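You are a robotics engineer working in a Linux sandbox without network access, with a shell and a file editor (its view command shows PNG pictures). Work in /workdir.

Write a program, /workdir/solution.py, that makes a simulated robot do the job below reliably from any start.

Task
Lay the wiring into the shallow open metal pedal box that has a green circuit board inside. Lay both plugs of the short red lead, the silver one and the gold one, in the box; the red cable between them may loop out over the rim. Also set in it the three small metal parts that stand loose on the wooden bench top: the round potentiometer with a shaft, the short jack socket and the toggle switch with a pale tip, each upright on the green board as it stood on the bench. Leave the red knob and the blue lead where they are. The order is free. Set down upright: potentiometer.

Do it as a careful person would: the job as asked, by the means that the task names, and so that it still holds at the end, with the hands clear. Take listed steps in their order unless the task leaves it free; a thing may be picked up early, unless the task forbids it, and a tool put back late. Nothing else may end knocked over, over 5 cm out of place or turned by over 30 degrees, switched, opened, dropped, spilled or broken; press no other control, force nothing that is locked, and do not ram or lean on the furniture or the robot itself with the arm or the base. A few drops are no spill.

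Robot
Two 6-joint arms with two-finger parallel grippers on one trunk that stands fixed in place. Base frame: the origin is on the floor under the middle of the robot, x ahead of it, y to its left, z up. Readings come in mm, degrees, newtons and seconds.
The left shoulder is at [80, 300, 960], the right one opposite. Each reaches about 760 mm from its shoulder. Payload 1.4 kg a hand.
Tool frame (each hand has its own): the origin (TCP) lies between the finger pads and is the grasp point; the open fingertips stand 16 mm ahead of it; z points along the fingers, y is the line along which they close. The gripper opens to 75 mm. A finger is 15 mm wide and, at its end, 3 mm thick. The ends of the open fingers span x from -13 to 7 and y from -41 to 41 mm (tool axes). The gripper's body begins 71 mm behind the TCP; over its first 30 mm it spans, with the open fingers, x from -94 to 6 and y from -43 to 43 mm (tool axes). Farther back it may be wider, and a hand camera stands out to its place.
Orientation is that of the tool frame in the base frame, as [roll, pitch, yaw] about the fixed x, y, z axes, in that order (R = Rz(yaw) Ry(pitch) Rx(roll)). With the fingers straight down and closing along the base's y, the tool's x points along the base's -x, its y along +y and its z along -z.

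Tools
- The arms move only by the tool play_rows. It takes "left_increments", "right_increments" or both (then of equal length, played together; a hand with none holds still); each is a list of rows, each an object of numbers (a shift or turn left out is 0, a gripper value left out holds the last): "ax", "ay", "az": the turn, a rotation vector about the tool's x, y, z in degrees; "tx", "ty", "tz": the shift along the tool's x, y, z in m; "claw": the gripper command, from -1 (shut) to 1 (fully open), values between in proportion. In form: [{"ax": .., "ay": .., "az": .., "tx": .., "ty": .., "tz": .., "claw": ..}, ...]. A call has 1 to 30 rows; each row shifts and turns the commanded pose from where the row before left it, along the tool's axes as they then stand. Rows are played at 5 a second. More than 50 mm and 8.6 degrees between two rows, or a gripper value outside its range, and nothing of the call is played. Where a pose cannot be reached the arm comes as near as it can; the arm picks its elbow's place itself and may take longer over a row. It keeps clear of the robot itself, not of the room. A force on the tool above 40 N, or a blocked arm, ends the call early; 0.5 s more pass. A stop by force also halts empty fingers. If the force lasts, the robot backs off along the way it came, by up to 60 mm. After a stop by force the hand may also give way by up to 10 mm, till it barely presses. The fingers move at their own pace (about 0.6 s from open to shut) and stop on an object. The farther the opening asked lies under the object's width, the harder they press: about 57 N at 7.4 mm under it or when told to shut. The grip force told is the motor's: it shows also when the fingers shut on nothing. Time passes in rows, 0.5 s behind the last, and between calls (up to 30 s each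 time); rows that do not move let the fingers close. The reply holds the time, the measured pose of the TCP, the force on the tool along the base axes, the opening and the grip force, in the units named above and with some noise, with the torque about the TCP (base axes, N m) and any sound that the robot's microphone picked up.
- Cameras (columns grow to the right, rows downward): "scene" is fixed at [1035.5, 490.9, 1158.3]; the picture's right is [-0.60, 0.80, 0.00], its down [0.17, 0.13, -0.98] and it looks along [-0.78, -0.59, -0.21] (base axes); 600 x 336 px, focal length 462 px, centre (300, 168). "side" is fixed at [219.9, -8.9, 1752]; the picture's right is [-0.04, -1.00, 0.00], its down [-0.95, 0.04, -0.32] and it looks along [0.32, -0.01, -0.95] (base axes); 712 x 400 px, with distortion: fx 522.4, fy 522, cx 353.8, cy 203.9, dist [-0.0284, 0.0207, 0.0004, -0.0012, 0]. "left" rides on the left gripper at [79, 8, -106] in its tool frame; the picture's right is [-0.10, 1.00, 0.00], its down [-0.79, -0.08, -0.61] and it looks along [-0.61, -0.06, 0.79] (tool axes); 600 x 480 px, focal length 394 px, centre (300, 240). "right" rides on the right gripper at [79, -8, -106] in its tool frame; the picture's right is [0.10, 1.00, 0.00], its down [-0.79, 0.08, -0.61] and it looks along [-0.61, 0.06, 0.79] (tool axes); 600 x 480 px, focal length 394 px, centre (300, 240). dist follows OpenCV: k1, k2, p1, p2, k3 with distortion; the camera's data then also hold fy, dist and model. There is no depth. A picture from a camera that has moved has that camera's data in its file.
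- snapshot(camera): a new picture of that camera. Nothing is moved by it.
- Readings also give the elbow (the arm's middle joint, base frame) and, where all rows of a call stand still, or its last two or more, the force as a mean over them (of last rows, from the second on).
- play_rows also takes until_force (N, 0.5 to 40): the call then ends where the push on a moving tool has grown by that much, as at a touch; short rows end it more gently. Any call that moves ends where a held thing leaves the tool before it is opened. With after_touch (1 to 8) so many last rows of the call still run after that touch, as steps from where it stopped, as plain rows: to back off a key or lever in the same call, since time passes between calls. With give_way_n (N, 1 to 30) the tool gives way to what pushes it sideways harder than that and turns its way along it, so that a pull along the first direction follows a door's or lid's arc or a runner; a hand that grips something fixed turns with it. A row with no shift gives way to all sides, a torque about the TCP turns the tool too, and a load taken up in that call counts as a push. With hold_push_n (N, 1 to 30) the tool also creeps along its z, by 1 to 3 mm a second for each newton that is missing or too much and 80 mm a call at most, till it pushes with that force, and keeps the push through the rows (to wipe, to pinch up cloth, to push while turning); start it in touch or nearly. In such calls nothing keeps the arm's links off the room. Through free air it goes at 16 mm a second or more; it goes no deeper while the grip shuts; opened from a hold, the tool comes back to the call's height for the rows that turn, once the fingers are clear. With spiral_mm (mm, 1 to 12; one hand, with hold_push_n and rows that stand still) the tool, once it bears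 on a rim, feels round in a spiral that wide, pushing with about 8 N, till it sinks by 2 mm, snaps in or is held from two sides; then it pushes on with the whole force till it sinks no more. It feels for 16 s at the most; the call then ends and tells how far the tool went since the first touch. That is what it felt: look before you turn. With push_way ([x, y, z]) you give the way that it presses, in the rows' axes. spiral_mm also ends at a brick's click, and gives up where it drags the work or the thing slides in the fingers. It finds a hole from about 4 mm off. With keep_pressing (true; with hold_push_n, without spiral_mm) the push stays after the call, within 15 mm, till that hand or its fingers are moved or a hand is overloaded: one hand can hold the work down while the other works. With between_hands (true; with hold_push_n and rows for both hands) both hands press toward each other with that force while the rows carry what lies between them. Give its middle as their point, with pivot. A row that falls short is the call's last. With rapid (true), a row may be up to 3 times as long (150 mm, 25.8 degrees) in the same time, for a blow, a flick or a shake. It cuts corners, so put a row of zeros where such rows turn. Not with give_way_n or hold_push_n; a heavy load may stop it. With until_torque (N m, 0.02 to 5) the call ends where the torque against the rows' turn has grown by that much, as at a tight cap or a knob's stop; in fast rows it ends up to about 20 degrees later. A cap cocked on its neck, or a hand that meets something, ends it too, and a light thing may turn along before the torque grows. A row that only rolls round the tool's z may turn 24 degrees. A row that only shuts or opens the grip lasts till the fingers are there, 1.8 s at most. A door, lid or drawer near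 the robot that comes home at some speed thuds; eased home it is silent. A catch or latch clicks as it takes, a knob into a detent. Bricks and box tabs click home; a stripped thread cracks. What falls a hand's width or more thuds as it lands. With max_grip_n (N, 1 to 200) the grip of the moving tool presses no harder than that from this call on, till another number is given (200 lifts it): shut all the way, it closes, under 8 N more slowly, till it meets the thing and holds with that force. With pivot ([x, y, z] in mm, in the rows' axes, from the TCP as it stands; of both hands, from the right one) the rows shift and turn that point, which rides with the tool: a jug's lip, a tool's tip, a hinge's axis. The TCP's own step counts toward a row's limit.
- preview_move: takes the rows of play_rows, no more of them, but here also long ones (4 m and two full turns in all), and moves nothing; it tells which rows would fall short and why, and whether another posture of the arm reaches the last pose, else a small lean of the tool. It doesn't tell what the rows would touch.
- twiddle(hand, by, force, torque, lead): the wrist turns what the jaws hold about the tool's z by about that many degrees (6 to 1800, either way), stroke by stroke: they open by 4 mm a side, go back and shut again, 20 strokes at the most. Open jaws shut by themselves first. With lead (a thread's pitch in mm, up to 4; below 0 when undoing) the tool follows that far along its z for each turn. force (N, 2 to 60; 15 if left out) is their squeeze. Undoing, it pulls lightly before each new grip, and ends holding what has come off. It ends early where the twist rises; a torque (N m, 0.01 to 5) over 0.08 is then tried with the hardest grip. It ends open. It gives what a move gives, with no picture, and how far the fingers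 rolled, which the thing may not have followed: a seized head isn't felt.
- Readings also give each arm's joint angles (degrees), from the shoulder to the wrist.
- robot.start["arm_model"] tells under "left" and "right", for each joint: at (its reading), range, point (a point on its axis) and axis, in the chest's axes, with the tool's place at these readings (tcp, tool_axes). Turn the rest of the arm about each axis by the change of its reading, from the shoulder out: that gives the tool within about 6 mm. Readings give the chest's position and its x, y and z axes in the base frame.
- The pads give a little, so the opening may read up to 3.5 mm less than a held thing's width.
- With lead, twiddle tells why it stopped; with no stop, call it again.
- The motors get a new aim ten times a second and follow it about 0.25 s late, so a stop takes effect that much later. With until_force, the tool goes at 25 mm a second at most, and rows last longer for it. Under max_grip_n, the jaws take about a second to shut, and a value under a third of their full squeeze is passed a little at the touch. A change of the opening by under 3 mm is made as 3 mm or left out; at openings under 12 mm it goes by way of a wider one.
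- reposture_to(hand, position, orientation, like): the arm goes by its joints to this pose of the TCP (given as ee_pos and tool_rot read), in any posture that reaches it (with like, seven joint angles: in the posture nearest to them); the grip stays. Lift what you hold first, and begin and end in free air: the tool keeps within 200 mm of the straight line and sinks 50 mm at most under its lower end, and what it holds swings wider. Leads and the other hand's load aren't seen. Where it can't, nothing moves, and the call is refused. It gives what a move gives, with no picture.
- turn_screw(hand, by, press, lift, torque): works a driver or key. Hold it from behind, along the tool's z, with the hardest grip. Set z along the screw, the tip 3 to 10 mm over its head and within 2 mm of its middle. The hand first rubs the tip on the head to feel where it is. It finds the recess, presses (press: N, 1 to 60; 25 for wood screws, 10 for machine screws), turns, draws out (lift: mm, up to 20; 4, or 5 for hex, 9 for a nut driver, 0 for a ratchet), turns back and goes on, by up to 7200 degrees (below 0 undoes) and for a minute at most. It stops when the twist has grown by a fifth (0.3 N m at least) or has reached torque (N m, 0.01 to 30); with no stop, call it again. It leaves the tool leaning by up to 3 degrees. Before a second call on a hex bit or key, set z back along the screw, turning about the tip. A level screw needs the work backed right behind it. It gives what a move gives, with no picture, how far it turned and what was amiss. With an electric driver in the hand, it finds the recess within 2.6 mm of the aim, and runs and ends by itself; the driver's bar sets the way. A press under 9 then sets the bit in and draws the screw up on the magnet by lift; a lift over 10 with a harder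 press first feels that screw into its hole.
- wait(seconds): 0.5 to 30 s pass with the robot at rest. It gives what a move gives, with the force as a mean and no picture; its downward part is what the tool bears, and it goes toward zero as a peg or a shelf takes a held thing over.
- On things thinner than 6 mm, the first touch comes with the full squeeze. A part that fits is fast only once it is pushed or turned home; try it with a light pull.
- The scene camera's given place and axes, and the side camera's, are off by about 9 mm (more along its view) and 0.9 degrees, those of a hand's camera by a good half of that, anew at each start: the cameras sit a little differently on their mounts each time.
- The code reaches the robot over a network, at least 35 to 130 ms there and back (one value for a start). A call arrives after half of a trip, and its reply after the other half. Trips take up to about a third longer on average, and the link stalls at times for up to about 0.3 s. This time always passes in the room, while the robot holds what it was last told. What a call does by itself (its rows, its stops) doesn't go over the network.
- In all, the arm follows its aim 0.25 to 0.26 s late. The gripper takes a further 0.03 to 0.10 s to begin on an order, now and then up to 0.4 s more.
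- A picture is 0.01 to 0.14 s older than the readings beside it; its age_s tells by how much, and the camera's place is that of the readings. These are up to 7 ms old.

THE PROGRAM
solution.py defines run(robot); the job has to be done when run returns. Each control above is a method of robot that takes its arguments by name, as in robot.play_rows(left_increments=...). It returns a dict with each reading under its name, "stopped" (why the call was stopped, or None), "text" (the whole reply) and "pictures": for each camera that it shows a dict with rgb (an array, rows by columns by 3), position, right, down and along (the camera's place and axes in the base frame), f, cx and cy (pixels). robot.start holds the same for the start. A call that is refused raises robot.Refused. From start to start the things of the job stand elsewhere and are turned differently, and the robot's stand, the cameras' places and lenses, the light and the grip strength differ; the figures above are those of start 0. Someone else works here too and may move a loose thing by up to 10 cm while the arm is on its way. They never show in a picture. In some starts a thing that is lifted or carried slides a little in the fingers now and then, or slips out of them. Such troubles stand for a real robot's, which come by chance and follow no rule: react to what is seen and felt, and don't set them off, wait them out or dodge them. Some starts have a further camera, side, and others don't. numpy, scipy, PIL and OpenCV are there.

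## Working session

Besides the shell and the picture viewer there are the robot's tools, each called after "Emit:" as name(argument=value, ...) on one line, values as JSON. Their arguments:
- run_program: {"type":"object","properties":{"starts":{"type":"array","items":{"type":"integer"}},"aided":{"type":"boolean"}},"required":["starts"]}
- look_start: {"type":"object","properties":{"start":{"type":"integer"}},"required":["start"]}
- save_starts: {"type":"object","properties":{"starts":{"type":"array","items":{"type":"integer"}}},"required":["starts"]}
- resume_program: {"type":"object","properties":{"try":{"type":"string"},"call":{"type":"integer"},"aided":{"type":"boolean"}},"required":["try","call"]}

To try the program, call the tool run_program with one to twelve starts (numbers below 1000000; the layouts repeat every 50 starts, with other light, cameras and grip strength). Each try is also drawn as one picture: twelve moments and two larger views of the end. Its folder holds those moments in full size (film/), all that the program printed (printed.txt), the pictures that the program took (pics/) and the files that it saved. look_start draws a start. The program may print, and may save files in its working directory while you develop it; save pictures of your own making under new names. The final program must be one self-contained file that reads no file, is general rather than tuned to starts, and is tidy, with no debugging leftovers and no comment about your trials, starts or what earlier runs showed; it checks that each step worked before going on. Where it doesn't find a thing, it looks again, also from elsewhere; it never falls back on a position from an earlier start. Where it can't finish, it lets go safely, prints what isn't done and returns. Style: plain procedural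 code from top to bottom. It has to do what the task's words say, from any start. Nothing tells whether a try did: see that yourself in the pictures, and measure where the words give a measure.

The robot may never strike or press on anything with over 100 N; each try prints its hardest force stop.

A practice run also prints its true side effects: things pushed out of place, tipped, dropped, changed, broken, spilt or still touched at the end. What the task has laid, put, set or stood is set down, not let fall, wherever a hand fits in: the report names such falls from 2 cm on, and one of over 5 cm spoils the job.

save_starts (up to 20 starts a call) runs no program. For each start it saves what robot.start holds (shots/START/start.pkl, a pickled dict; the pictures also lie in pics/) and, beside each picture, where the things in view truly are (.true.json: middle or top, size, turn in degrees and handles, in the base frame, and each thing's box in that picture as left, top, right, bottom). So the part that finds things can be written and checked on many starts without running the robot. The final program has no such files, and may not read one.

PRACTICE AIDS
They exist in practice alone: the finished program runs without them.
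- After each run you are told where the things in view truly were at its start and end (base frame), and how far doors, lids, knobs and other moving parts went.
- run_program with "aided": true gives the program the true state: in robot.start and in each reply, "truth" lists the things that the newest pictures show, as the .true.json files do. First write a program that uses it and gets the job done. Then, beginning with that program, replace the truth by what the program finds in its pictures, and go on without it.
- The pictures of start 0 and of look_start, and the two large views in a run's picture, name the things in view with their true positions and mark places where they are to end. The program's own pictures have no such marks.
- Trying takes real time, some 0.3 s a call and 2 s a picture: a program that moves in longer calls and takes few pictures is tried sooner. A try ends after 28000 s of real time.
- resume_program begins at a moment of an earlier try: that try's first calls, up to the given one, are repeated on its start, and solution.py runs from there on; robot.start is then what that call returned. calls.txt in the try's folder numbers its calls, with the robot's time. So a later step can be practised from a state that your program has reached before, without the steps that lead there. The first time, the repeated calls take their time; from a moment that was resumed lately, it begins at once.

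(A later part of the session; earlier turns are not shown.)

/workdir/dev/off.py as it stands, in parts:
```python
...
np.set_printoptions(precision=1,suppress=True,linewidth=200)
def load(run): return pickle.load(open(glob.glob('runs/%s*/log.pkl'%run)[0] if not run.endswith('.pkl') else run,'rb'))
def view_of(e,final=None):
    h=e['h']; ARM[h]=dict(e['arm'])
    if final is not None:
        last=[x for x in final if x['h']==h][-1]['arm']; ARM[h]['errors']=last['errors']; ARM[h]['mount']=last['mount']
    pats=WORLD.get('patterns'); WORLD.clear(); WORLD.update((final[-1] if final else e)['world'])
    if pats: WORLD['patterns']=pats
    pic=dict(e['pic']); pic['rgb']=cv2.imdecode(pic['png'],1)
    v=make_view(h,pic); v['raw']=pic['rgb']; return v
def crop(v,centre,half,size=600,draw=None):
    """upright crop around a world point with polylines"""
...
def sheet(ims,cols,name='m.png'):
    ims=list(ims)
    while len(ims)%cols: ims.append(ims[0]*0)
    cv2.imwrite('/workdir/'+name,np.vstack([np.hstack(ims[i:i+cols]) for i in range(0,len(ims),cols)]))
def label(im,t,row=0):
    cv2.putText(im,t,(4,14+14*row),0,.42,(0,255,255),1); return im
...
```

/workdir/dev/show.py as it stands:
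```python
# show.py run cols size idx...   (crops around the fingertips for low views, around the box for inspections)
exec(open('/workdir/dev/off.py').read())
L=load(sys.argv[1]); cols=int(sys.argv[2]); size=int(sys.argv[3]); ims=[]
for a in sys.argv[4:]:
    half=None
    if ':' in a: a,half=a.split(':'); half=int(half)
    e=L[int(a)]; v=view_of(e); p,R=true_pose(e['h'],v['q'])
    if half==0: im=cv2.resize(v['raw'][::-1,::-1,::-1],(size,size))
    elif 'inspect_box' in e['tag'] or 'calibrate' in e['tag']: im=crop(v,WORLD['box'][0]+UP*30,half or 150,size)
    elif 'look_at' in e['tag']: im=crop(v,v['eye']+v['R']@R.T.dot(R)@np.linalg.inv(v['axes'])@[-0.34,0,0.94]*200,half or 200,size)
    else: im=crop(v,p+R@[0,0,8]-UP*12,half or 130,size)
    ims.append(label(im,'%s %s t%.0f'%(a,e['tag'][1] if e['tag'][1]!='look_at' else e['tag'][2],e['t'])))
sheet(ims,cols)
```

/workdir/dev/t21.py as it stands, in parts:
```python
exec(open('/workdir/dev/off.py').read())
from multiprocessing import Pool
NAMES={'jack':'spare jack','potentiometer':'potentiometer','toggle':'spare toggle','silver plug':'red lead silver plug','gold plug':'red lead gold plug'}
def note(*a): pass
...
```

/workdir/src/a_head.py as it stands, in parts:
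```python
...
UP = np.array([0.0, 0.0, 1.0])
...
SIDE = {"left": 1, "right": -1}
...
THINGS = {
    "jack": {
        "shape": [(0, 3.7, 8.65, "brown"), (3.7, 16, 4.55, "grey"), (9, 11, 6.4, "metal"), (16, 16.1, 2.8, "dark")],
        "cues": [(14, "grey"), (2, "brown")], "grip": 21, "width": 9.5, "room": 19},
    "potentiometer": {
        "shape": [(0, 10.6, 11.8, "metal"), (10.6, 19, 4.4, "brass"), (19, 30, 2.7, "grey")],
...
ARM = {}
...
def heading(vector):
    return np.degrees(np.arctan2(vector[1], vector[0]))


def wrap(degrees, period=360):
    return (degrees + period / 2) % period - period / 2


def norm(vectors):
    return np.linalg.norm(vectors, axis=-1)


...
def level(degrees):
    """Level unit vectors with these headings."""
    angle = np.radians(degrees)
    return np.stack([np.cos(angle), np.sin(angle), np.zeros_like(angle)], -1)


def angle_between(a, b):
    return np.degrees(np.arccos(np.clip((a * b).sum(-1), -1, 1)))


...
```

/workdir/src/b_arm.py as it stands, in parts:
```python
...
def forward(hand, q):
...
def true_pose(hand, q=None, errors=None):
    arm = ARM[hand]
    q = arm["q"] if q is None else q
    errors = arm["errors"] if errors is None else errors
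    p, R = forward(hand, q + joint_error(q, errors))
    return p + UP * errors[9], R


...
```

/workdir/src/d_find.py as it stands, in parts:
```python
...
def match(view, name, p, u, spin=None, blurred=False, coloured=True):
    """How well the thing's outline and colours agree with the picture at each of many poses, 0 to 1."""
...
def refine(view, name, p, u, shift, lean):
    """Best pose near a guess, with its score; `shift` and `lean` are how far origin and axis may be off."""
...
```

```bash
cd /workdir && python dev/show.py 022_start75 4 400 32 33 34 35 36:0 37:0 38:0 42:0 && cp m.png m2.png; python dev/show.py 022_start30 4 400 15:70 20:70 26:70 39:70 && cp m.png m3.png; python dev/show.py 022_start54 4 400 16:70 22:70 26:70 30:70; python -c "
import cv2,numpy as np
cv2.imwrite('/workdir/m.png',np.vstack([cv2.imread('/workdir/'+f) for f in ('m2.png','m3.png','m.png')]))"
```

```text
(no output)
```

View /workdir/m.png

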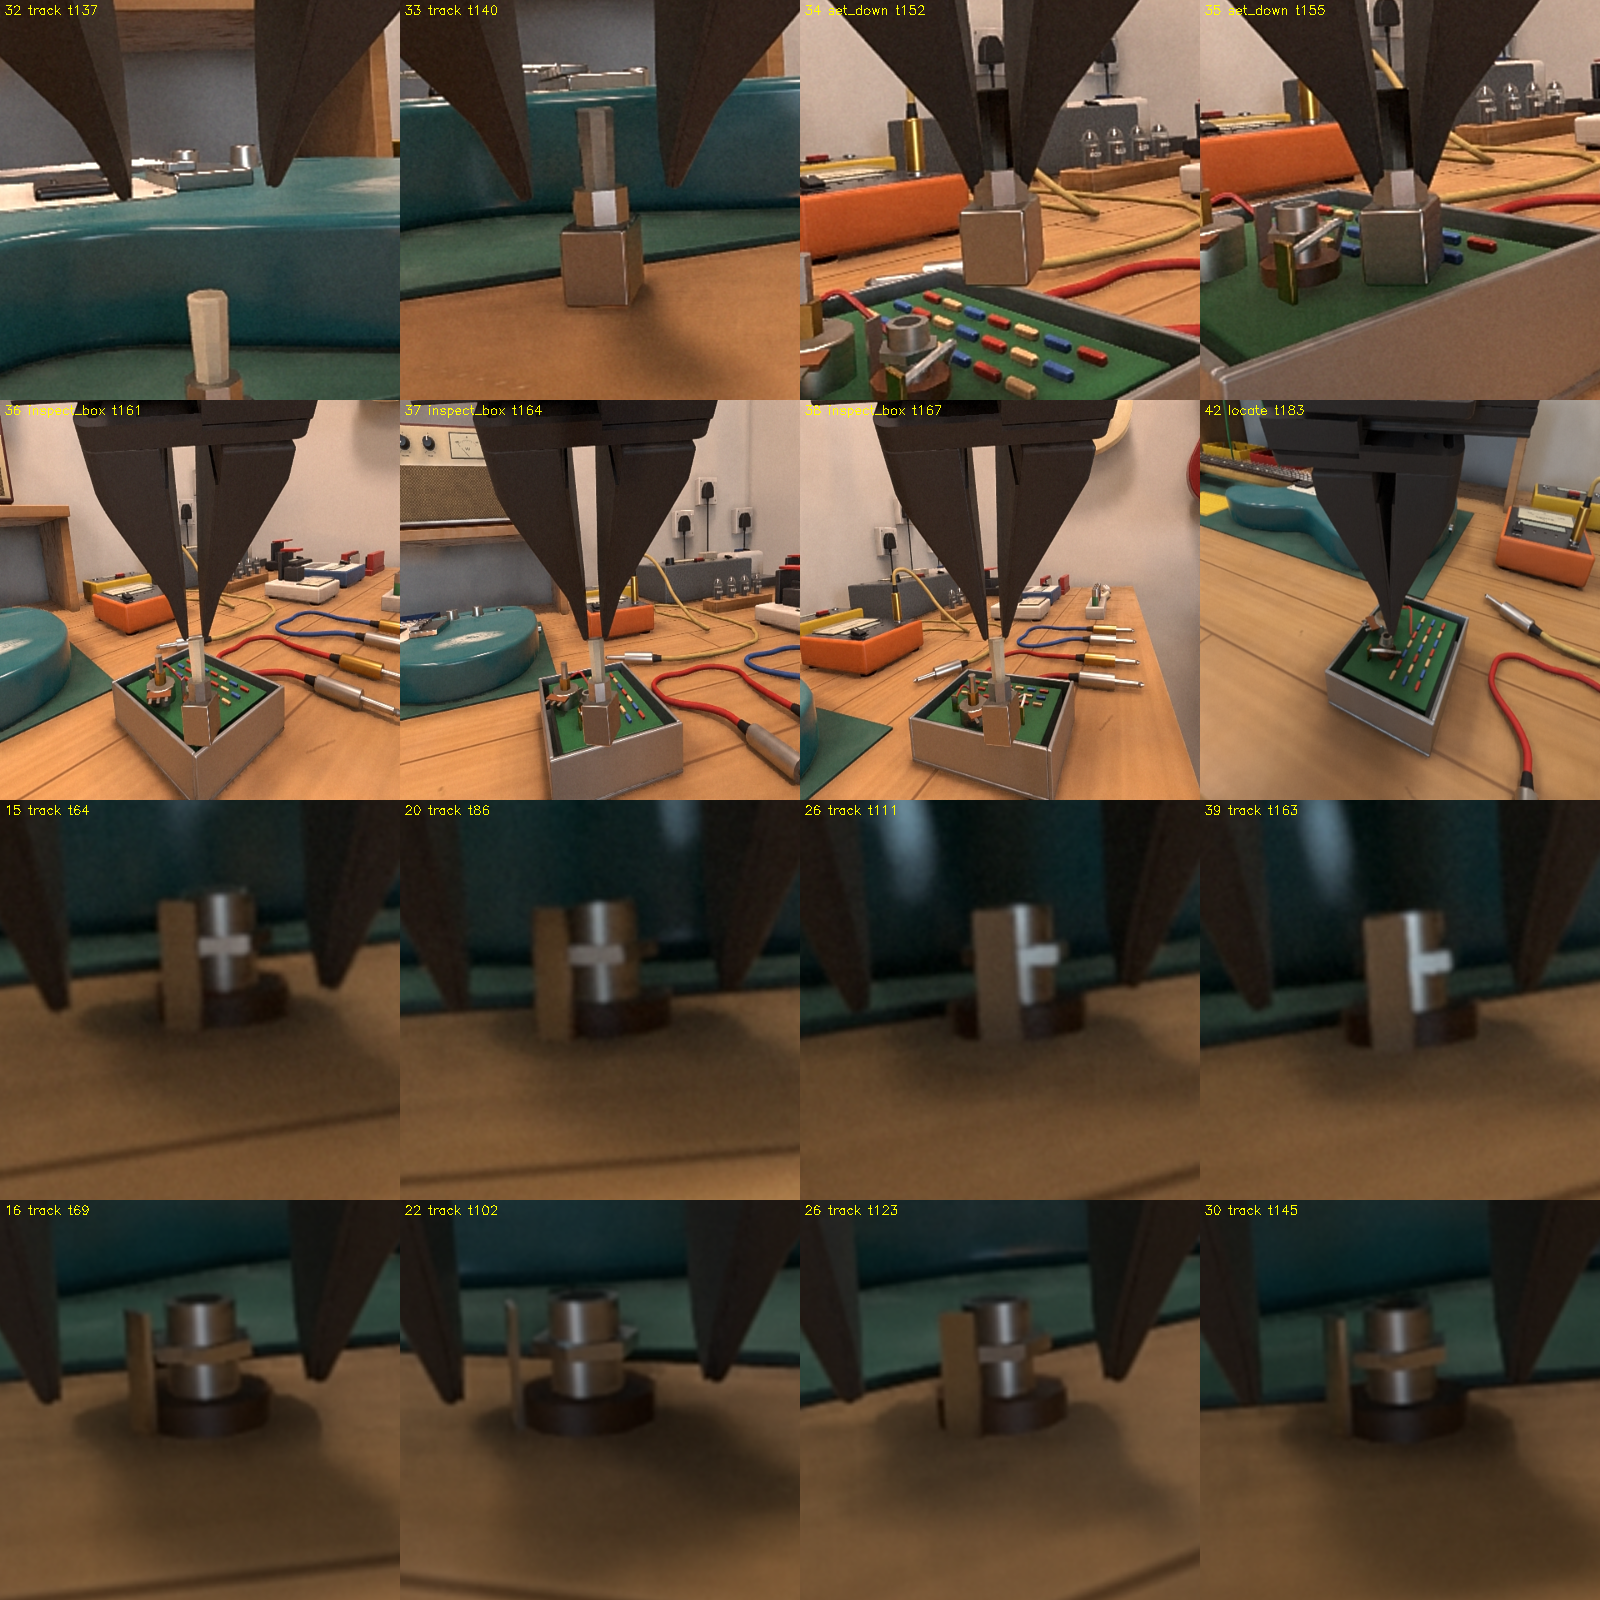

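```bash
cd /workdir && cat > dev/t22.py <<'E'
exec(open('/workdir/dev/off.py').read())
import re
rows=[]
for d in sorted(glob.glob('runs/01[4-9]*')+glob.glob('runs/02[1-9]*')):
    if not os.path.exists(d+'/log.pkl'): continue
    N=open(d+'/notes.txt').read().split('\n'); L=None
    for i,l in enumerate(N):
        if ' closed ' in l and 'track jack' in N[i-1]:
            L=L or pickle.load(open(d+'/log.pkl','rb')); k=int(l[1:l.index(']')]); e=L[k]
            ARM[e['h']]=dict(e['arm']); p,R=true_pose(e['h'])
            o=np.array(re.findall(r'\[([^\]]*)\]',l)[1].split(),float); w=float(l.split()[2])
            t=[t for t in e['truth'] if t['name']=='spare jack']
            if not t: continue
            tip=R@(np.array([6,0,16])-o); az=heading(R[:,2])
            rows.append((w,wrap(t[0]['yaw']-az),tip[2],tip@level(az),angle_between(R[:,2],-UP),np.degrees(np.arcsin(R[2,1])),d[5:],k))
for r in sorted(rows,key=lambda r:(round(r[0]/4),r[2])): print('w %4.1f relyaw %5.0f tipz %4.1f depth %5.1f tilt %2.0f lean %4.1f %s %d'%r)
pickle.dump(rows,open('/tmp/t22.pkl','wb'))
E
python dev/t22.py; python - <<'E'
exec(open('/workdir/dev/off.py').read())
import re
out=[]
for d in sorted(glob.glob('runs/01[6-8]*')+glob.glob('runs/02[1-9]*')):
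    if not os.path.exists(d+'/plays.pkl'): continue
    P=pickle.load(open(d+'/plays.pkl','rb')); L=pickle.load(open(d+'/log.pkl','rb'))
    for x in P:
        if x['who'][1:]==['glide','let_go']:
            h=x['h']; ARM[h]=[e for e in L if e['h']==h][-1]['arm']; f=lambda q: forward(h,q)[0]
            out.append((round((f(x['q1'])-f(x['q0']))[2],1),round(norm((f(x['q0'])-ARM[h]['base'])[:2])),h,d[5:]))
out.sort(); print(len(out),out[:12]); print(np.percentile([o[0] for o in out],[10,50,90]))
E
```

```text
146 [(np.float64(15.1), 672, 'left', '022_start75'), (np.float64(16.0), 660, 'left', '022_start75'), (np.float64(16.1), 612, 'left', '022_start54'), (np.float64(16.9), 593, 'right', '021_start30'), (np.float64(17.7), 620, 'right', '016_start5'), (np.float64(17.9), 525, 'left', '018_start18'), (np.float64(18.0), 637, 'right', '017_start10'), (np.float64(18.2), 579, 'right', '022_start30'), (np.float64(18.2), 620, 'right', '017_start8'), (np.float64(18.2), 654, 'left', '022_start75'), (np.float64(18.5), 625, 'left', '016_start5'), (np.float64(18.7), 568, 'left', '018_start24')]
[19.  22.  25.7]Traceback (most recent call last):
  File "/workdir/dev/t22.py", line 11, in <module>
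    o=np.array(re.findall(r'\[([^\]]*)\]',l)[1].split(),float); w=float(l.split()[2])
               ~~~~~~~~~~~~~~~~~~~~~~~~~~~~~^^^
IndexError: list index out of range
```

```bash
cd /workdir && sed -i "s/if ' closed ' in l and/if ' closed ' in l and l.count('[')>1 and/" dev/t22.py; python dev/t22.py; cat > dev/t23.py <<'E'
exec(open('/workdir/dev/off.py').read())
np.set_printoptions(precision=2)
D=[];W={}
for d in sorted(glob.glob(sys.argv[1])):
    if not os.path.exists(d+'/plays.pkl'): continue
    P=pickle.load(open(d+'/plays.pkl','rb')); L=pickle.load(open(d+'/log.pkl','rb'))
    for h in SIDE: ARM[h]=[e for e in L if e['h']==h][-1]['arm']
    for x in P:
        if x['who'][0]=='run_through':
            c=np.vstack([x['c0'],x['cmd']]); last=c[-1]-c[max(-4,-len(c))]; h=x['h']
            p=forward(h,x['q1'])[0]
            D.append(np.r_[np.degrees(last),np.degrees(c[-1]-x['q1']),norm((p-ARM[h]['base'])[:2])])
            W.setdefault(tuple(x['who'][1:]),[]).append(forward(h,c[-1])[0][2]-p[2])
D=np.array(D)
for j in range(6):
    for s in (1,-1):
        print('joint',j,'way',s,[ (lo,np.percentile(D[m,6+j],[10,50,90])) for lo,hi in ((0,480),(480,580),(580,800)) if (m:=(s*D[:,j]>0.8)&(D[:,12]>lo)&(D[:,12]<hi)).sum()>3])
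for k,v in W.items(): print(k,len(v),np.percentile(v,[0,10,50,90,100]))
E
python dev/t23.py 'runs/0[12][678012]_*'
```

```text
w  0.0 relyaw    57 tipz  5.6 depth  -3.5 tilt 44 lean  0.0 022_start54 26
w  0.0 relyaw    56 tipz  5.9 depth  -2.3 tilt 44 lean  0.0 022_start30 15
w  8.1 relyaw   123 tipz  6.7 depth  -4.3 tilt 36 lean -0.1 016_start17 16
w  8.0 relyaw  -127 tipz  6.8 depth  -4.4 tilt 36 lean -0.1 022_start53 15
w  7.8 relyaw    72 tipz  7.0 depth  -3.2 tilt 40 lean  0.0 019_start52 22
w  7.9 relyaw   -25 tipz  7.0 depth  -1.3 tilt 49 lean  0.1 022_start75 21
w  7.7 relyaw   -50 tipz  7.0 depth  -1.4 tilt 46 lean  0.3 017_start9 17
w  8.0 relyaw    26 tipz  7.0 depth  -4.9 tilt 42 lean -0.0 022_start54 30
w  8.1 relyaw    55 tipz  7.1 depth  -3.5 tilt 42 lean -0.1 016_start5 19
w  8.0 relyaw  -169 tipz  7.7 depth  -1.4 tilt 40 lean -0.3 018_start20 20
w  7.8 relyaw   170 tipz  7.8 depth  -6.0 tilt 36 lean -0.1 019_start27 22
w  8.0 relyaw  -159 tipz  7.8 depth  -4.7 tilt 38 lean -0.1 019_start26 22
w  7.8 relyaw    73 tipz  8.1 depth  -0.6 tilt 49 lean  0.3 022_start30 39
w  7.7 relyaw   146 tipz  8.3 depth  -5.6 tilt 40 lean  0.0 017_start16 23
w  7.8 relyaw   134 tipz  8.5 depth  -0.1 tilt 46 lean -0.5 021_start30 31
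w  8.0 relyaw    56 tipz  8.6 depth  -1.9 tilt 46 lean  0.0 021_start80 16
w  7.9 relyaw    14 tipz  8.6 depth  -3.5 tilt 42 lean  0.1 017_start10 16
w  8.1 relyaw  -127 tipz  8.6 depth  -4.7 tilt 36 lean  0.0 016_start3 16
w  7.7 relyaw   -32 tipz  8.6 depth  -1.4 tilt 48 lean  0.2 019_start25 16
w  7.9 relyaw   -49 tipz  8.6 depth  -5.6 tilt 36 lean  0.0 018_start21 23
w  7.8 relyaw    73 tipz  8.9 depth  -3.9 tilt 36 lean -0.2 016_start14 15
w  7.9 relyaw  -139 tipz  9.0 depth  -5.6 tilt 34 lean  0.0 018_start22 17
w  7.8 relyaw   -70 tipz  9.2 depth  -1.0 tilt 48 lean -0.0 017_start11 16
w  7.8 relyaw   153 tipz  9.2 depth  -3.0 tilt 36 lean  0.0 022_start56 16
w  8.0 relyaw    18 tipz  9.4 depth  -6.2 tilt 38 lean -0.0 018_start24 19
w  7.8 relyaw     1 tipz  9.4 depth  -4.6 tilt 34 lean  0.1 016_start13 28
w  7.8 relyaw  -111 tipz  9.5 depth  -4.1 tilt 36 lean  0.0 019_start29 19
w  8.0 relyaw   155 tipz  9.5 depth  -4.4 tilt 38 lean  0.3 019_start26 16
w  7.8 relyaw  -109 tipz  9.5 depth  -3.9 tilt 36 lean  0.2 016_start12 17
w  7.8 relyaw   150 tipz  9.7 depth  -3.8 tilt 36 lean -0.0 019_start50 15
w  8.1 relyaw    17 tipz  9.8 depth  -2.7 tilt 36 lean -0.0 018_start23 15
w  8.1 relyaw   162 tipz  9.9 depth  -3.6 tilt 34 lean -0.1 019_start27 16
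w  8.0 relyaw    90 tipz 10.0 depth  -3.5 tilt 34 lean -0.1 018_start18 15
w  8.0 relyaw    83 tipz 10.1 depth  -4.9 tilt 36 lean  0.0 022_start51 16
w  7.8 relyaw  -119 tipz 10.1 depth  -3.4 tilt 35 lean  0.1 017_start8 20
w  7.8 relyaw   172 tipz 10.2 depth  -3.6 tilt 37 lean  0.4 019_start50 20
w  8.0 relyaw  -138 tipz 10.5 depth  -3.8 tilt 38 lean -0.0 017_start15 17
w  7.8 relyaw    84 tipz 10.8 depth  -4.3 tilt 38 lean -0.1 019_start52 16
w  7.8 relyaw    56 tipz 14.2 depth  -2.9 tilt 46 lean  0.0 021_start30 18
w 16.2 relyaw     7 tipz  4.6 depth  -1.6 tilt 42 lean  0.0 022_start54 22
w 16.0 relyaw    30 tipz  6.0 depth  -4.5 tilt 42 lean  0.0 022_start54 16
w 15.8 relyaw    45 tipz  7.3 depth  -0.3 tilt 48 lean -0.1 022_start30 32
w 16.1 relyaw    73 tipz  7.5 depth  -1.6 tilt 48 lean  0.0 022_start30 26
w 16.4 relyaw    47 tipz  7.5 depth  -0.3 tilt 48 lean -0.2 022_start30 20
w 15.8 relyaw     0 tipz  8.0 depth  -4.7 tilt 38 lean -0.0 016_start13 22
w 15.8 relyaw    -4 tipz  8.3 depth  -2.7 tilt 38 lean -0.0 016_start13 16
w 16.0 relyaw  -150 tipz  9.2 depth  -3.5 tilt 36 lean -0.2 018_start20 16
joint 0 way 1 [(0, array([0.03, 0.21, 0.4 ])), (480, array([0.06, 0.21, 0.34])), (580, array([0.12, 0.22, 0.38]))]
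joint 0 way -1 [(0, array([-0.4 , -0.23, -0.05])), (480, array([-0.32, -0.21, -0.06])), (580, array([-0.33, -0.17, -0.09]))]
joint 1 way 1 [(0, array([0.24, 0.61, 0.96])), (480, array([0.5 , 0.91, 1.26])), (580, array([0.43, 1.04, 1.5 ]))]
joint 1 way -1 [(0, array([-1.04, -0.64, -0.23])), (480, array([-1.14, -0.7 , -0.15])), (580, array([-1.15, -0.77, -0.33]))]
joint 2 way 1 [(0, array([-0.24,  0.34,  0.72])), (480, array([-0.3 ,  0.3 ,  0.78])), (580, array([-0.42,  0.18,  0.98]))]
joint 2 way -1 [(0, array([-1.2 , -0.58,  0.12])), (480, array([-1.44, -0.54,  0.54])), (580, array([-1.33, -0.61,  0.24]))]
joint 3 way 1 [(0, array([-0.1 ,  0.34,  0.76])), (480, array([-0.2 ,  0.37,  1.05])), (580, array([-0.25,  0.22,  0.91]))]
joint 3 way -1 [(0, array([-0.67, -0.34,  0.02])), (480, array([-0.94, -0.46,  0.09])), (580, array([-0.97, -0.42,  0.21]))]
joint 4 way 1 [(0, array([0.14, 0.31, 0.54])), (480, array([0.15, 0.37, 0.61])), (580, array([0.08, 0.43, 0.7 ]))]
joint 4 way -1 [(0, array([-0.55, -0.33, -0.13])), (480, array([-0.61, -0.37, -0.14])), (580, array([-0.6 , -0.34, -0.19]))]
joint 5 way 1 [(0, array([0.09, 0.32, 0.55])), (480, array([0.15, 0.35, 0.52])), (580, array([0.13, 0.23, 0.49]))]
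joint 5 way -1 [(0, array([-0.53, -0.29, -0.06])), (480, array([-0.54, -0.35, -0.13])), (580, array([-0.49, -0.36, -0.17]))]
('glide', 'start_up') 52 [1.29 3.8  5.04 6.28 7.5 ]
('travel', 'park') 131 [-2.9  -1.42 -0.16  0.72  2.14]
('travel', 'look_at') 868 [-8.4  -4.3  -0.89  6.94 12.88]
('travel', 'approach') 178 [-11.44  -7.27   3.65   6.88  13.38]
('glide', 'pick_up') 310 [-10.53  -6.02  -0.87  11.04  16.67]
('travel', 'set_down') 149 [-8.83 -6.36 -2.07  7.46 16.26]
('glide', 'set_down') 268 [-9.   -6.19 -2.45  4.83 11.23]
('glide', 'let_go') 146 [ 2.95  6.42 10.21 13.32 16.46]
('glide', 'recover') 13 [ 7.14  8.48 11.74 15.05 15.46]
```

```bash
cd /workdir && cat > dev/t24.py <<'E'
exec(open('/workdir/dev/off.py').read())
ims=[]
for a in sys.argv[1:]:
    run,k=a.split(':'); L=load(run); e=L[int(k)]; v=view_of(e); p,R=true_pose(e['h'],v['q'])
    name=[n for n in THINGS if n in e['seen'] and n not in e['placed']][0]
    s,u,sc=refine(v,name,*e['seen'][name],(2.5,2.5,2),(0,0,0))
    draw=[([s+UP*z+r*level(a) for a in range(0,361,15)],(0,255,0)) for lo,hi,r,_ in THINGS[name]['shape'] for z in (lo,hi)]
    draw+=[([p+R@[6,sg*(v['width']/2+1),16]],(0,0,255)) for sg in (-1,1)]+[([p+R@[6,sg*(v['width']/2+1),16] for sg in (-1,1)],(0,0,255))]
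    v['raw']=np.uint8(255*(v['raw']/255.)**0.6)
    im=crop(v,s+UP*8,62,400,draw); tip=p+R@[6,0,16]-s
    ims.append(label(im,'%s sc %.2f tipz %.1f depth %.1f'%(a,sc,tip[2],tip@level(heading(R[:,2])))))
sheet(ims,4)
E
python dev/t24.py 022_start30:15 022_start30:20 022_start30:26 022_start30:39 022_start54:16 022_start54:22 022_start54:26 022_start54:30 016_start13:16 016_start13:28 018_start20:16 018_start20:20
```

```text
(no output)
```

View /workdir/m.png

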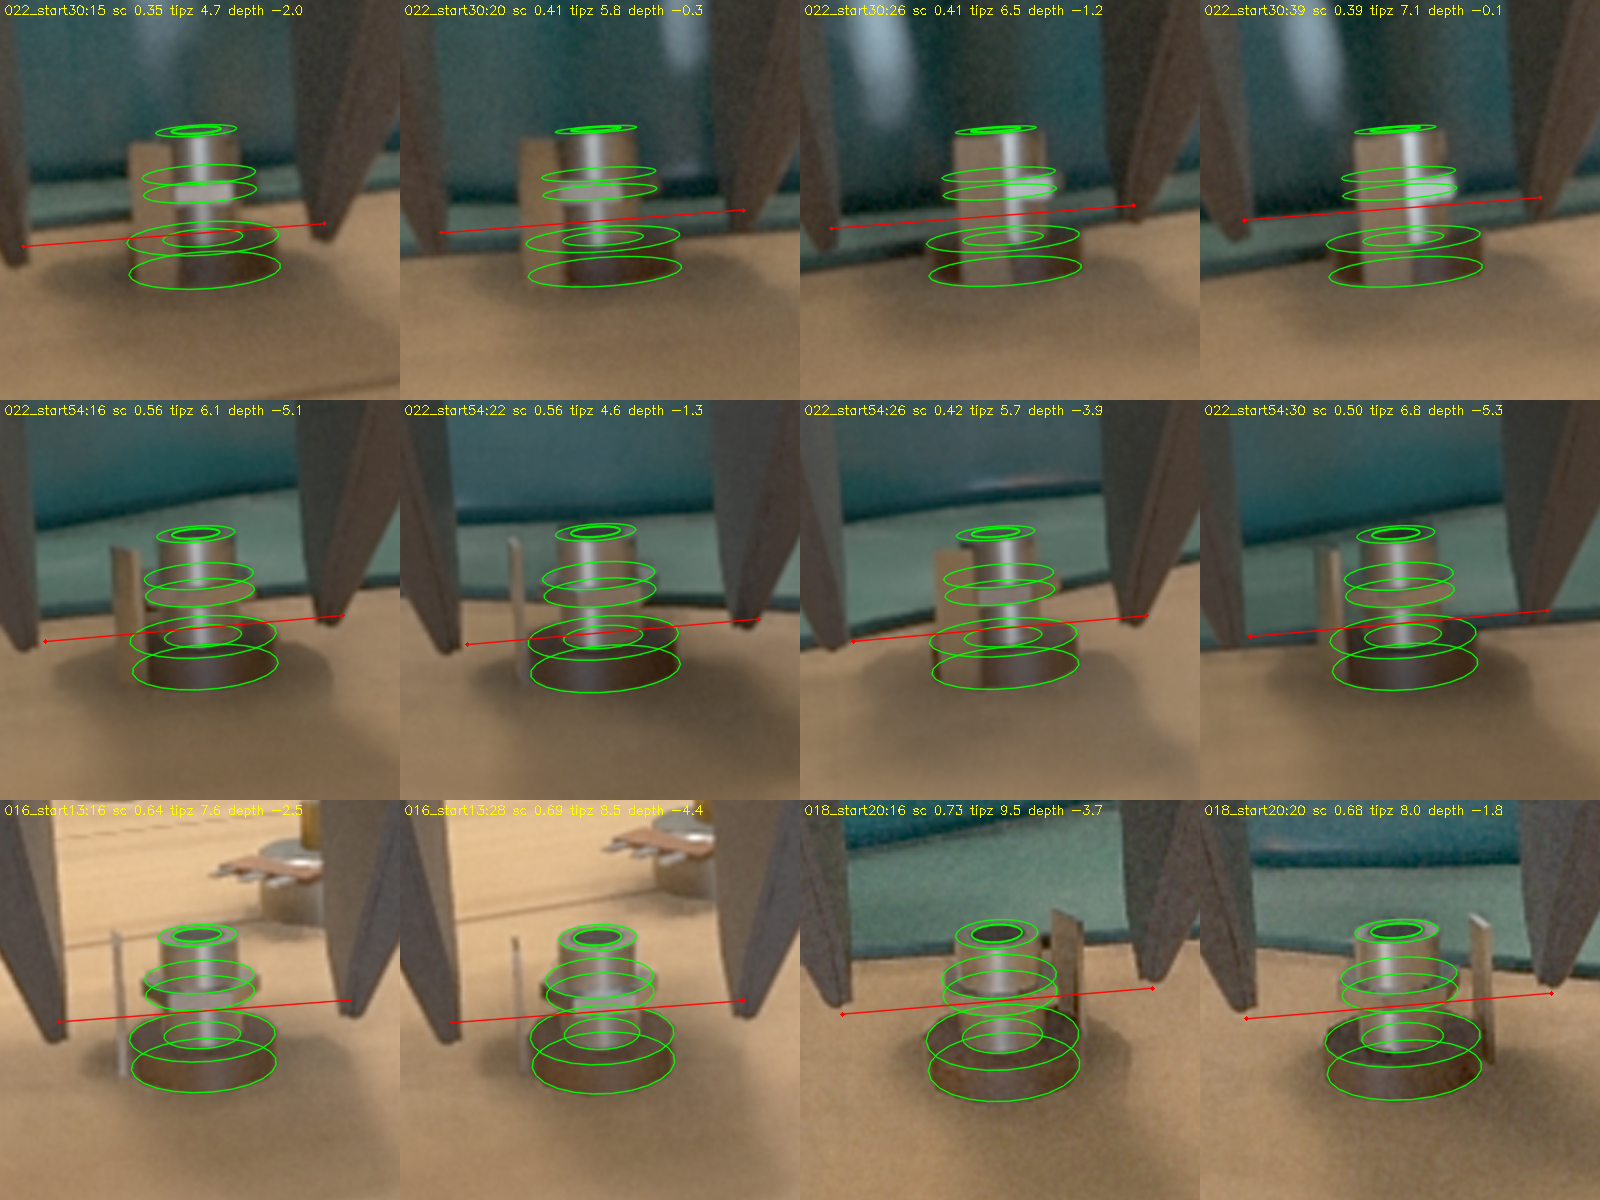

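```bash
cd /workdir && python - <<'E'
exec(open('/workdir/dev/off.py').read())
rows=pickle.load(open('/tmp/t22.pkl','rb'))
mv=[]
for r in sorted(rows):
    run,k=r[6],r[7]
    if not os.path.exists('runs/%s/plays.pkl'%run): continue
    L=load(run); P=pickle.load(open('runs/%s/plays.pkl'%run,'rb')); e=L[k]; h=e['h']; ARM[h]=e['arm']
    x=[x for x in P if x['n']>e['n']][0]; f=lambda q: forward(h,q)[0]
    before=[x for x in P if x['n']<e['n']][-1]
    J=lambda e:[(t['centre'],t['yaw'],t.get('tilt')) for t in e['truth'] if t['name']=='spare jack']
    if abs(r[0]-8)>2:
        nxt=[J(x) for x in L[k+1:k+6] if J(x)][0]
        print(run,k,'w',r[0],'hand moved at closing',f(x['q1'])-f(x['q0']),'cmd-read',f(x['c0'])-f(x['q0']),J(e),nxt)
    else: mv.append(f(x['q1'])-f(x['q0']))
print(np.percentile(np.array(mv)[:,2],[0,10,50,90,100]))
E
```

```text
022_start30 15 w 0.0 hand moved at closing [-0.5  0.4 -1.3] cmd-read [-1.4 -0.1 -6.2] [([680.0, 147.0, 868.0], 42.0, 0)] [([693.0, 149.0, 868.0], 45.0, 0)]
022_start54 26 w 0.0 hand moved at closing [-0.7  0.1 -1.6] cmd-read [ 0.5  0.3 -1. ] [([685.0, 251.0, 868.0], 25.0, 0)] [([698.0, 246.0, 868.0], 25.0, 0)]
016_start13 16 w 15.8 hand moved at closing [ 0.  -0.   0.1] cmd-read [-0.  -0.4 -1.5] [([440.0, 185.0, 868.0], -21.0, 0)] [([443.0, 184.0, 879.0], -16.0, 2)]
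016_start13 22 w 15.8 hand moved at closing [ 0.6 -0.3  0.7] cmd-read [ 2.1 -0.8 -0.1] [([439.0, 185.0, 868.0], -16.0, 0)] [([439.0, 185.0, 876.0], -15.0, 1)]
022_start30 32 w 15.8 hand moved at closing [-0.1 -1.6  0.3] cmd-read [-0.9  0.3 -6.3] [([696.0, 152.0, 868.0], 44.0, 0)] [([696.0, 154.0, 868.0], 44.0, 0)]
018_start20 16 w 16.0 hand moved at closing [-2.2  0.5 -6.2] cmd-read [-0.7  0.8 -8. ] [([675.0, 302.0, 868.0], -149.0, 0)] [([676.0, 304.0, 868.0], -140.0, 0)]
022_start54 16 w 16.0 hand moved at closing [ 0.2  0.3 -0.8] cmd-read [ 0.3  1.4 -3.3] [([683.0, 247.0, 868.0], 25.0, 0)] [([684.0, 250.0, 868.0], 31.0, 0)]
022_start30 26 w 16.1 hand moved at closing [ 0.1 -0.1 -2. ] cmd-read [-1.3  0.8 -9.5] [([694.0, 150.0, 868.0], 44.0, 0)] [([696.0, 152.0, 868.0], 44.0, 0)]
022_start54 22 w 16.2 hand moved at closing [-0.1 -0.   0.2] cmd-read [ 0.2 -0.3  3.3] [([684.0, 250.0, 868.0], 31.0, 0)] [([685.0, 251.0, 868.0], 25.0, 0)]
022_start30 20 w 16.4 hand moved at closing [ 0.2 -0.  -3.5] cmd-read [-0.7  1.3 -4.7] [([693.0, 149.0, 868.0], 45.0, 0)] [([694.0, 150.0, 868.0], 44.0, 0)]
[-2.7 -1.6  0.1  1.1  3.2]
```

```bash
cd /workdir && cat > dev/t25.py <<'E'
import glob,re,sys,numpy as np
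np.set_printoptions(precision=2,suppress=True,linewidth=200)
S={}
for f in sorted(sum([glob.glob('/workdir/runs/%s*/notes.txt'%a) for a in sys.argv[1:]],[])):
    L=open(f).read().split('\n')
    for i,l in enumerate(L):
        m=re.match(r'\[\d+\] (locate|track|inspect|survey) .*?(jack|potentiometer|toggle|silver plug|gold plug) .* ([\d.]+) \| err \[([^\]]*)\]',l)
        if m:
            kind=m[1]+('-low' if m[1]=='track' and 'at grasp' in L[i-1] else ''); e=np.linalg.norm(np.array(m[4].split(),float))
            S.setdefault((kind,m[2],e<16),[]).append((float(m[3]),f.split('/')[-2]+l[:l.index(']')+1]))
for k in sorted(S):
    v=sorted(S[k])
    print('%-10s %-14s %-5s n=%3d'%(*k,len(v)), (v[:3],'med',v[len(v)//2][0]) if k[2] else v[::-1][:3])
E
python dev/t25.py 016 017 018 021 022 | tr -d "'" | cut -c1-190
```

```text
inspect    gold plug      True  n= 27 ([(0.55, 018_start22[46]), (0.6, 017_start10[60]), (0.6, 022_start56[48])], med, 0.67)
inspect    jack           False n=  2 [(0.2, 022_start75[38]), (0.1, 021_start30[39])]
inspect    jack           True  n=142 ([(0.28, 021_start80[40]), (0.3, 021_start80[48]), (0.35, 017_start10[56])], med, 0.63)
inspect    potentiometer  True  n=119 ([(0.25, 017_start16[67]), (0.27, 017_start16[56]), (0.28, 021_start80[40])], med, 0.55)
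inspect    silver plug    True  n= 55 ([(0.26, 017_start10[60]), (0.37, 017_start10[55]), (0.4, 017_start10[41])], med, 0.57)
inspect    toggle         False n=  1 [(0.26, 022_start75[37])]
inspect    toggle         True  n= 78 ([(0.29, 022_start56[48]), (0.4, 016_start17[48]), (0.42, 016_start5[45])], med, 0.57)
locate     gold plug      True  n= 55 ([(0.4, 017_start10[48]), (0.41, 017_start10[51]), (0.44, 017_start10[47])], med, 0.68)
locate     jack           False n=  3 [(0.26, 017_start16[16]), (0.16, 016_start5[15]), (0.09, 017_start16[18])]
locate     jack           True  n= 56 ([(0.23, 017_start16[17]), (0.25, 018_start24[15]), (0.38, 016_start5[16])], med, 0.7)
locate     potentiometer  True  n= 60 ([(0.41, 022_start51[20]), (0.44, 022_start51[12]), (0.51, 022_start51[21])], med, 0.6)
locate     silver plug    True  n= 27 ([(0.57, 017_start10[36]), (0.6, 018_start21[44]), (0.6, 018_start22[35])], med, 0.62)
locate     toggle         False n= 39 [(0.38, 022_start75[97]), (0.36, 022_start75[93]), (0.36, 022_start75[75])]
locate     toggle         True  n= 56 ([(0.55, 016_start15[11]), (0.55, 017_start15[11]), (0.57, 016_start5[11])], med, 0.63)
survey     gold plug      False n=  2 [(0.12, 018_start21[41]), (0.1, 016_start5[37])]
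survey     gold plug      True  n= 34 ([(0.22, 016_start3[33]), (0.39, 017_start10[46]), (0.46, 022_start53[33])], med, 0.68)
survey     jack           False n= 12 [(0.25, 016_start12[12]), (0.24, 016_start10[12]), (0.23, 022_start75[15])]
survey     jack           True  n= 30 ([(0.43, 021_start30[12]), (0.48, 022_start30[12]), (0.5, 021_start80[12])], med, 0.68)
survey     potentiometer  True  n= 30 ([(0.36, 016_start14[11]), (0.37, 018_start23[11]), (0.38, 022_start51[11])], med, 0.59)
survey     silver plug    False n=  6 [(0.22, 018_start18[32]), (0.22, 017_start15[34]), (0.16, 017_start11[33])]
survey     silver plug    True  n= 26 ([(0.31, 022_start54[46]), (0.33, 022_start75[100]), (0.47, 018_start20[38])], med, 0.56)
survey     toggle         False n= 24 [(0.32, 017_start8[12]), (0.3, 018_start21[12]), (0.27, 016_start5[10])]
survey     toggle         True  n= 29 ([(0.45, 022_start51[10]), (0.5, 022_start56[10]), (0.51, 017_start9[10])], med, 0.6)
track      gold plug      True  n= 37 ([(0.24, 017_start10[49]), (0.45, 018_start20[53]), (0.45, 018_start21[51])], med, 0.58)
track      jack           False n=  5 [(0.02, 022_start75[18]), (0.02, 018_start24[14]), (0.01, 017_start16[15])]
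track      jack           True  n= 47 ([(0.47, 022_start30[25]), (0.48, 022_start30[37]), (0.49, 021_start30[15])], med, 0.68)
track      potentiometer  False n=  1 [(0.03, 022_start53[20])]
track      potentiometer  True  n= 28 ([(0.45, 022_start51[22]), (0.5, 018_start18[20]), (0.53, 016_start13[33])], med, 0.62)
track      silver plug    True  n= 28 ([(0.39, 018_start21[45]), (0.41, 016_start17[38]), (0.41, 017_start10[37])], med, 0.47)
track      toggle         False n=  3 [(0.04, 022_start75[66]), (0.03, 022_start75[94]), (0.02, 022_start75[76])]
track      toggle         True  n= 28 ([(0.41, 022_start75[32]), (0.57, 017_start8[31]), (0.58, 018_start21[35])], med, 0.63)
track-low  gold plug      True  n= 28 ([(0.23, 017_start10[52]), (0.32, 017_start8[52]), (0.36, 016_start5[48])], med, 0.44)
track-low  jack           True  n= 48 ([(0.3, 016_start5[19]), (0.35, 022_start30[15]), (0.37, 022_start30[38])], med, 0.56)
track-low  potentiometer  True  n= 29 ([(0.51, 016_start17[22]), (0.51, 018_start23[21]), (0.53, 022_start51[23])], med, 0.64)
track-low  silver plug    True  n= 27 ([(0.38, 016_start5[42]), (0.39, 016_start14[36]), (0.4, 016_start3[39])], med, 0.43)
track-low  toggle         False n=  5 [(0.06, 022_start75[80]), (0.05, 022_start75[98]), (0.05, 022_start75[81])]
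track-low  toggle         True  n= 31 ([(0.51, 021_start30[52]), (0.52, 022_start54[42]), (0.53, 021_start30[53])], med, 0.61)
```

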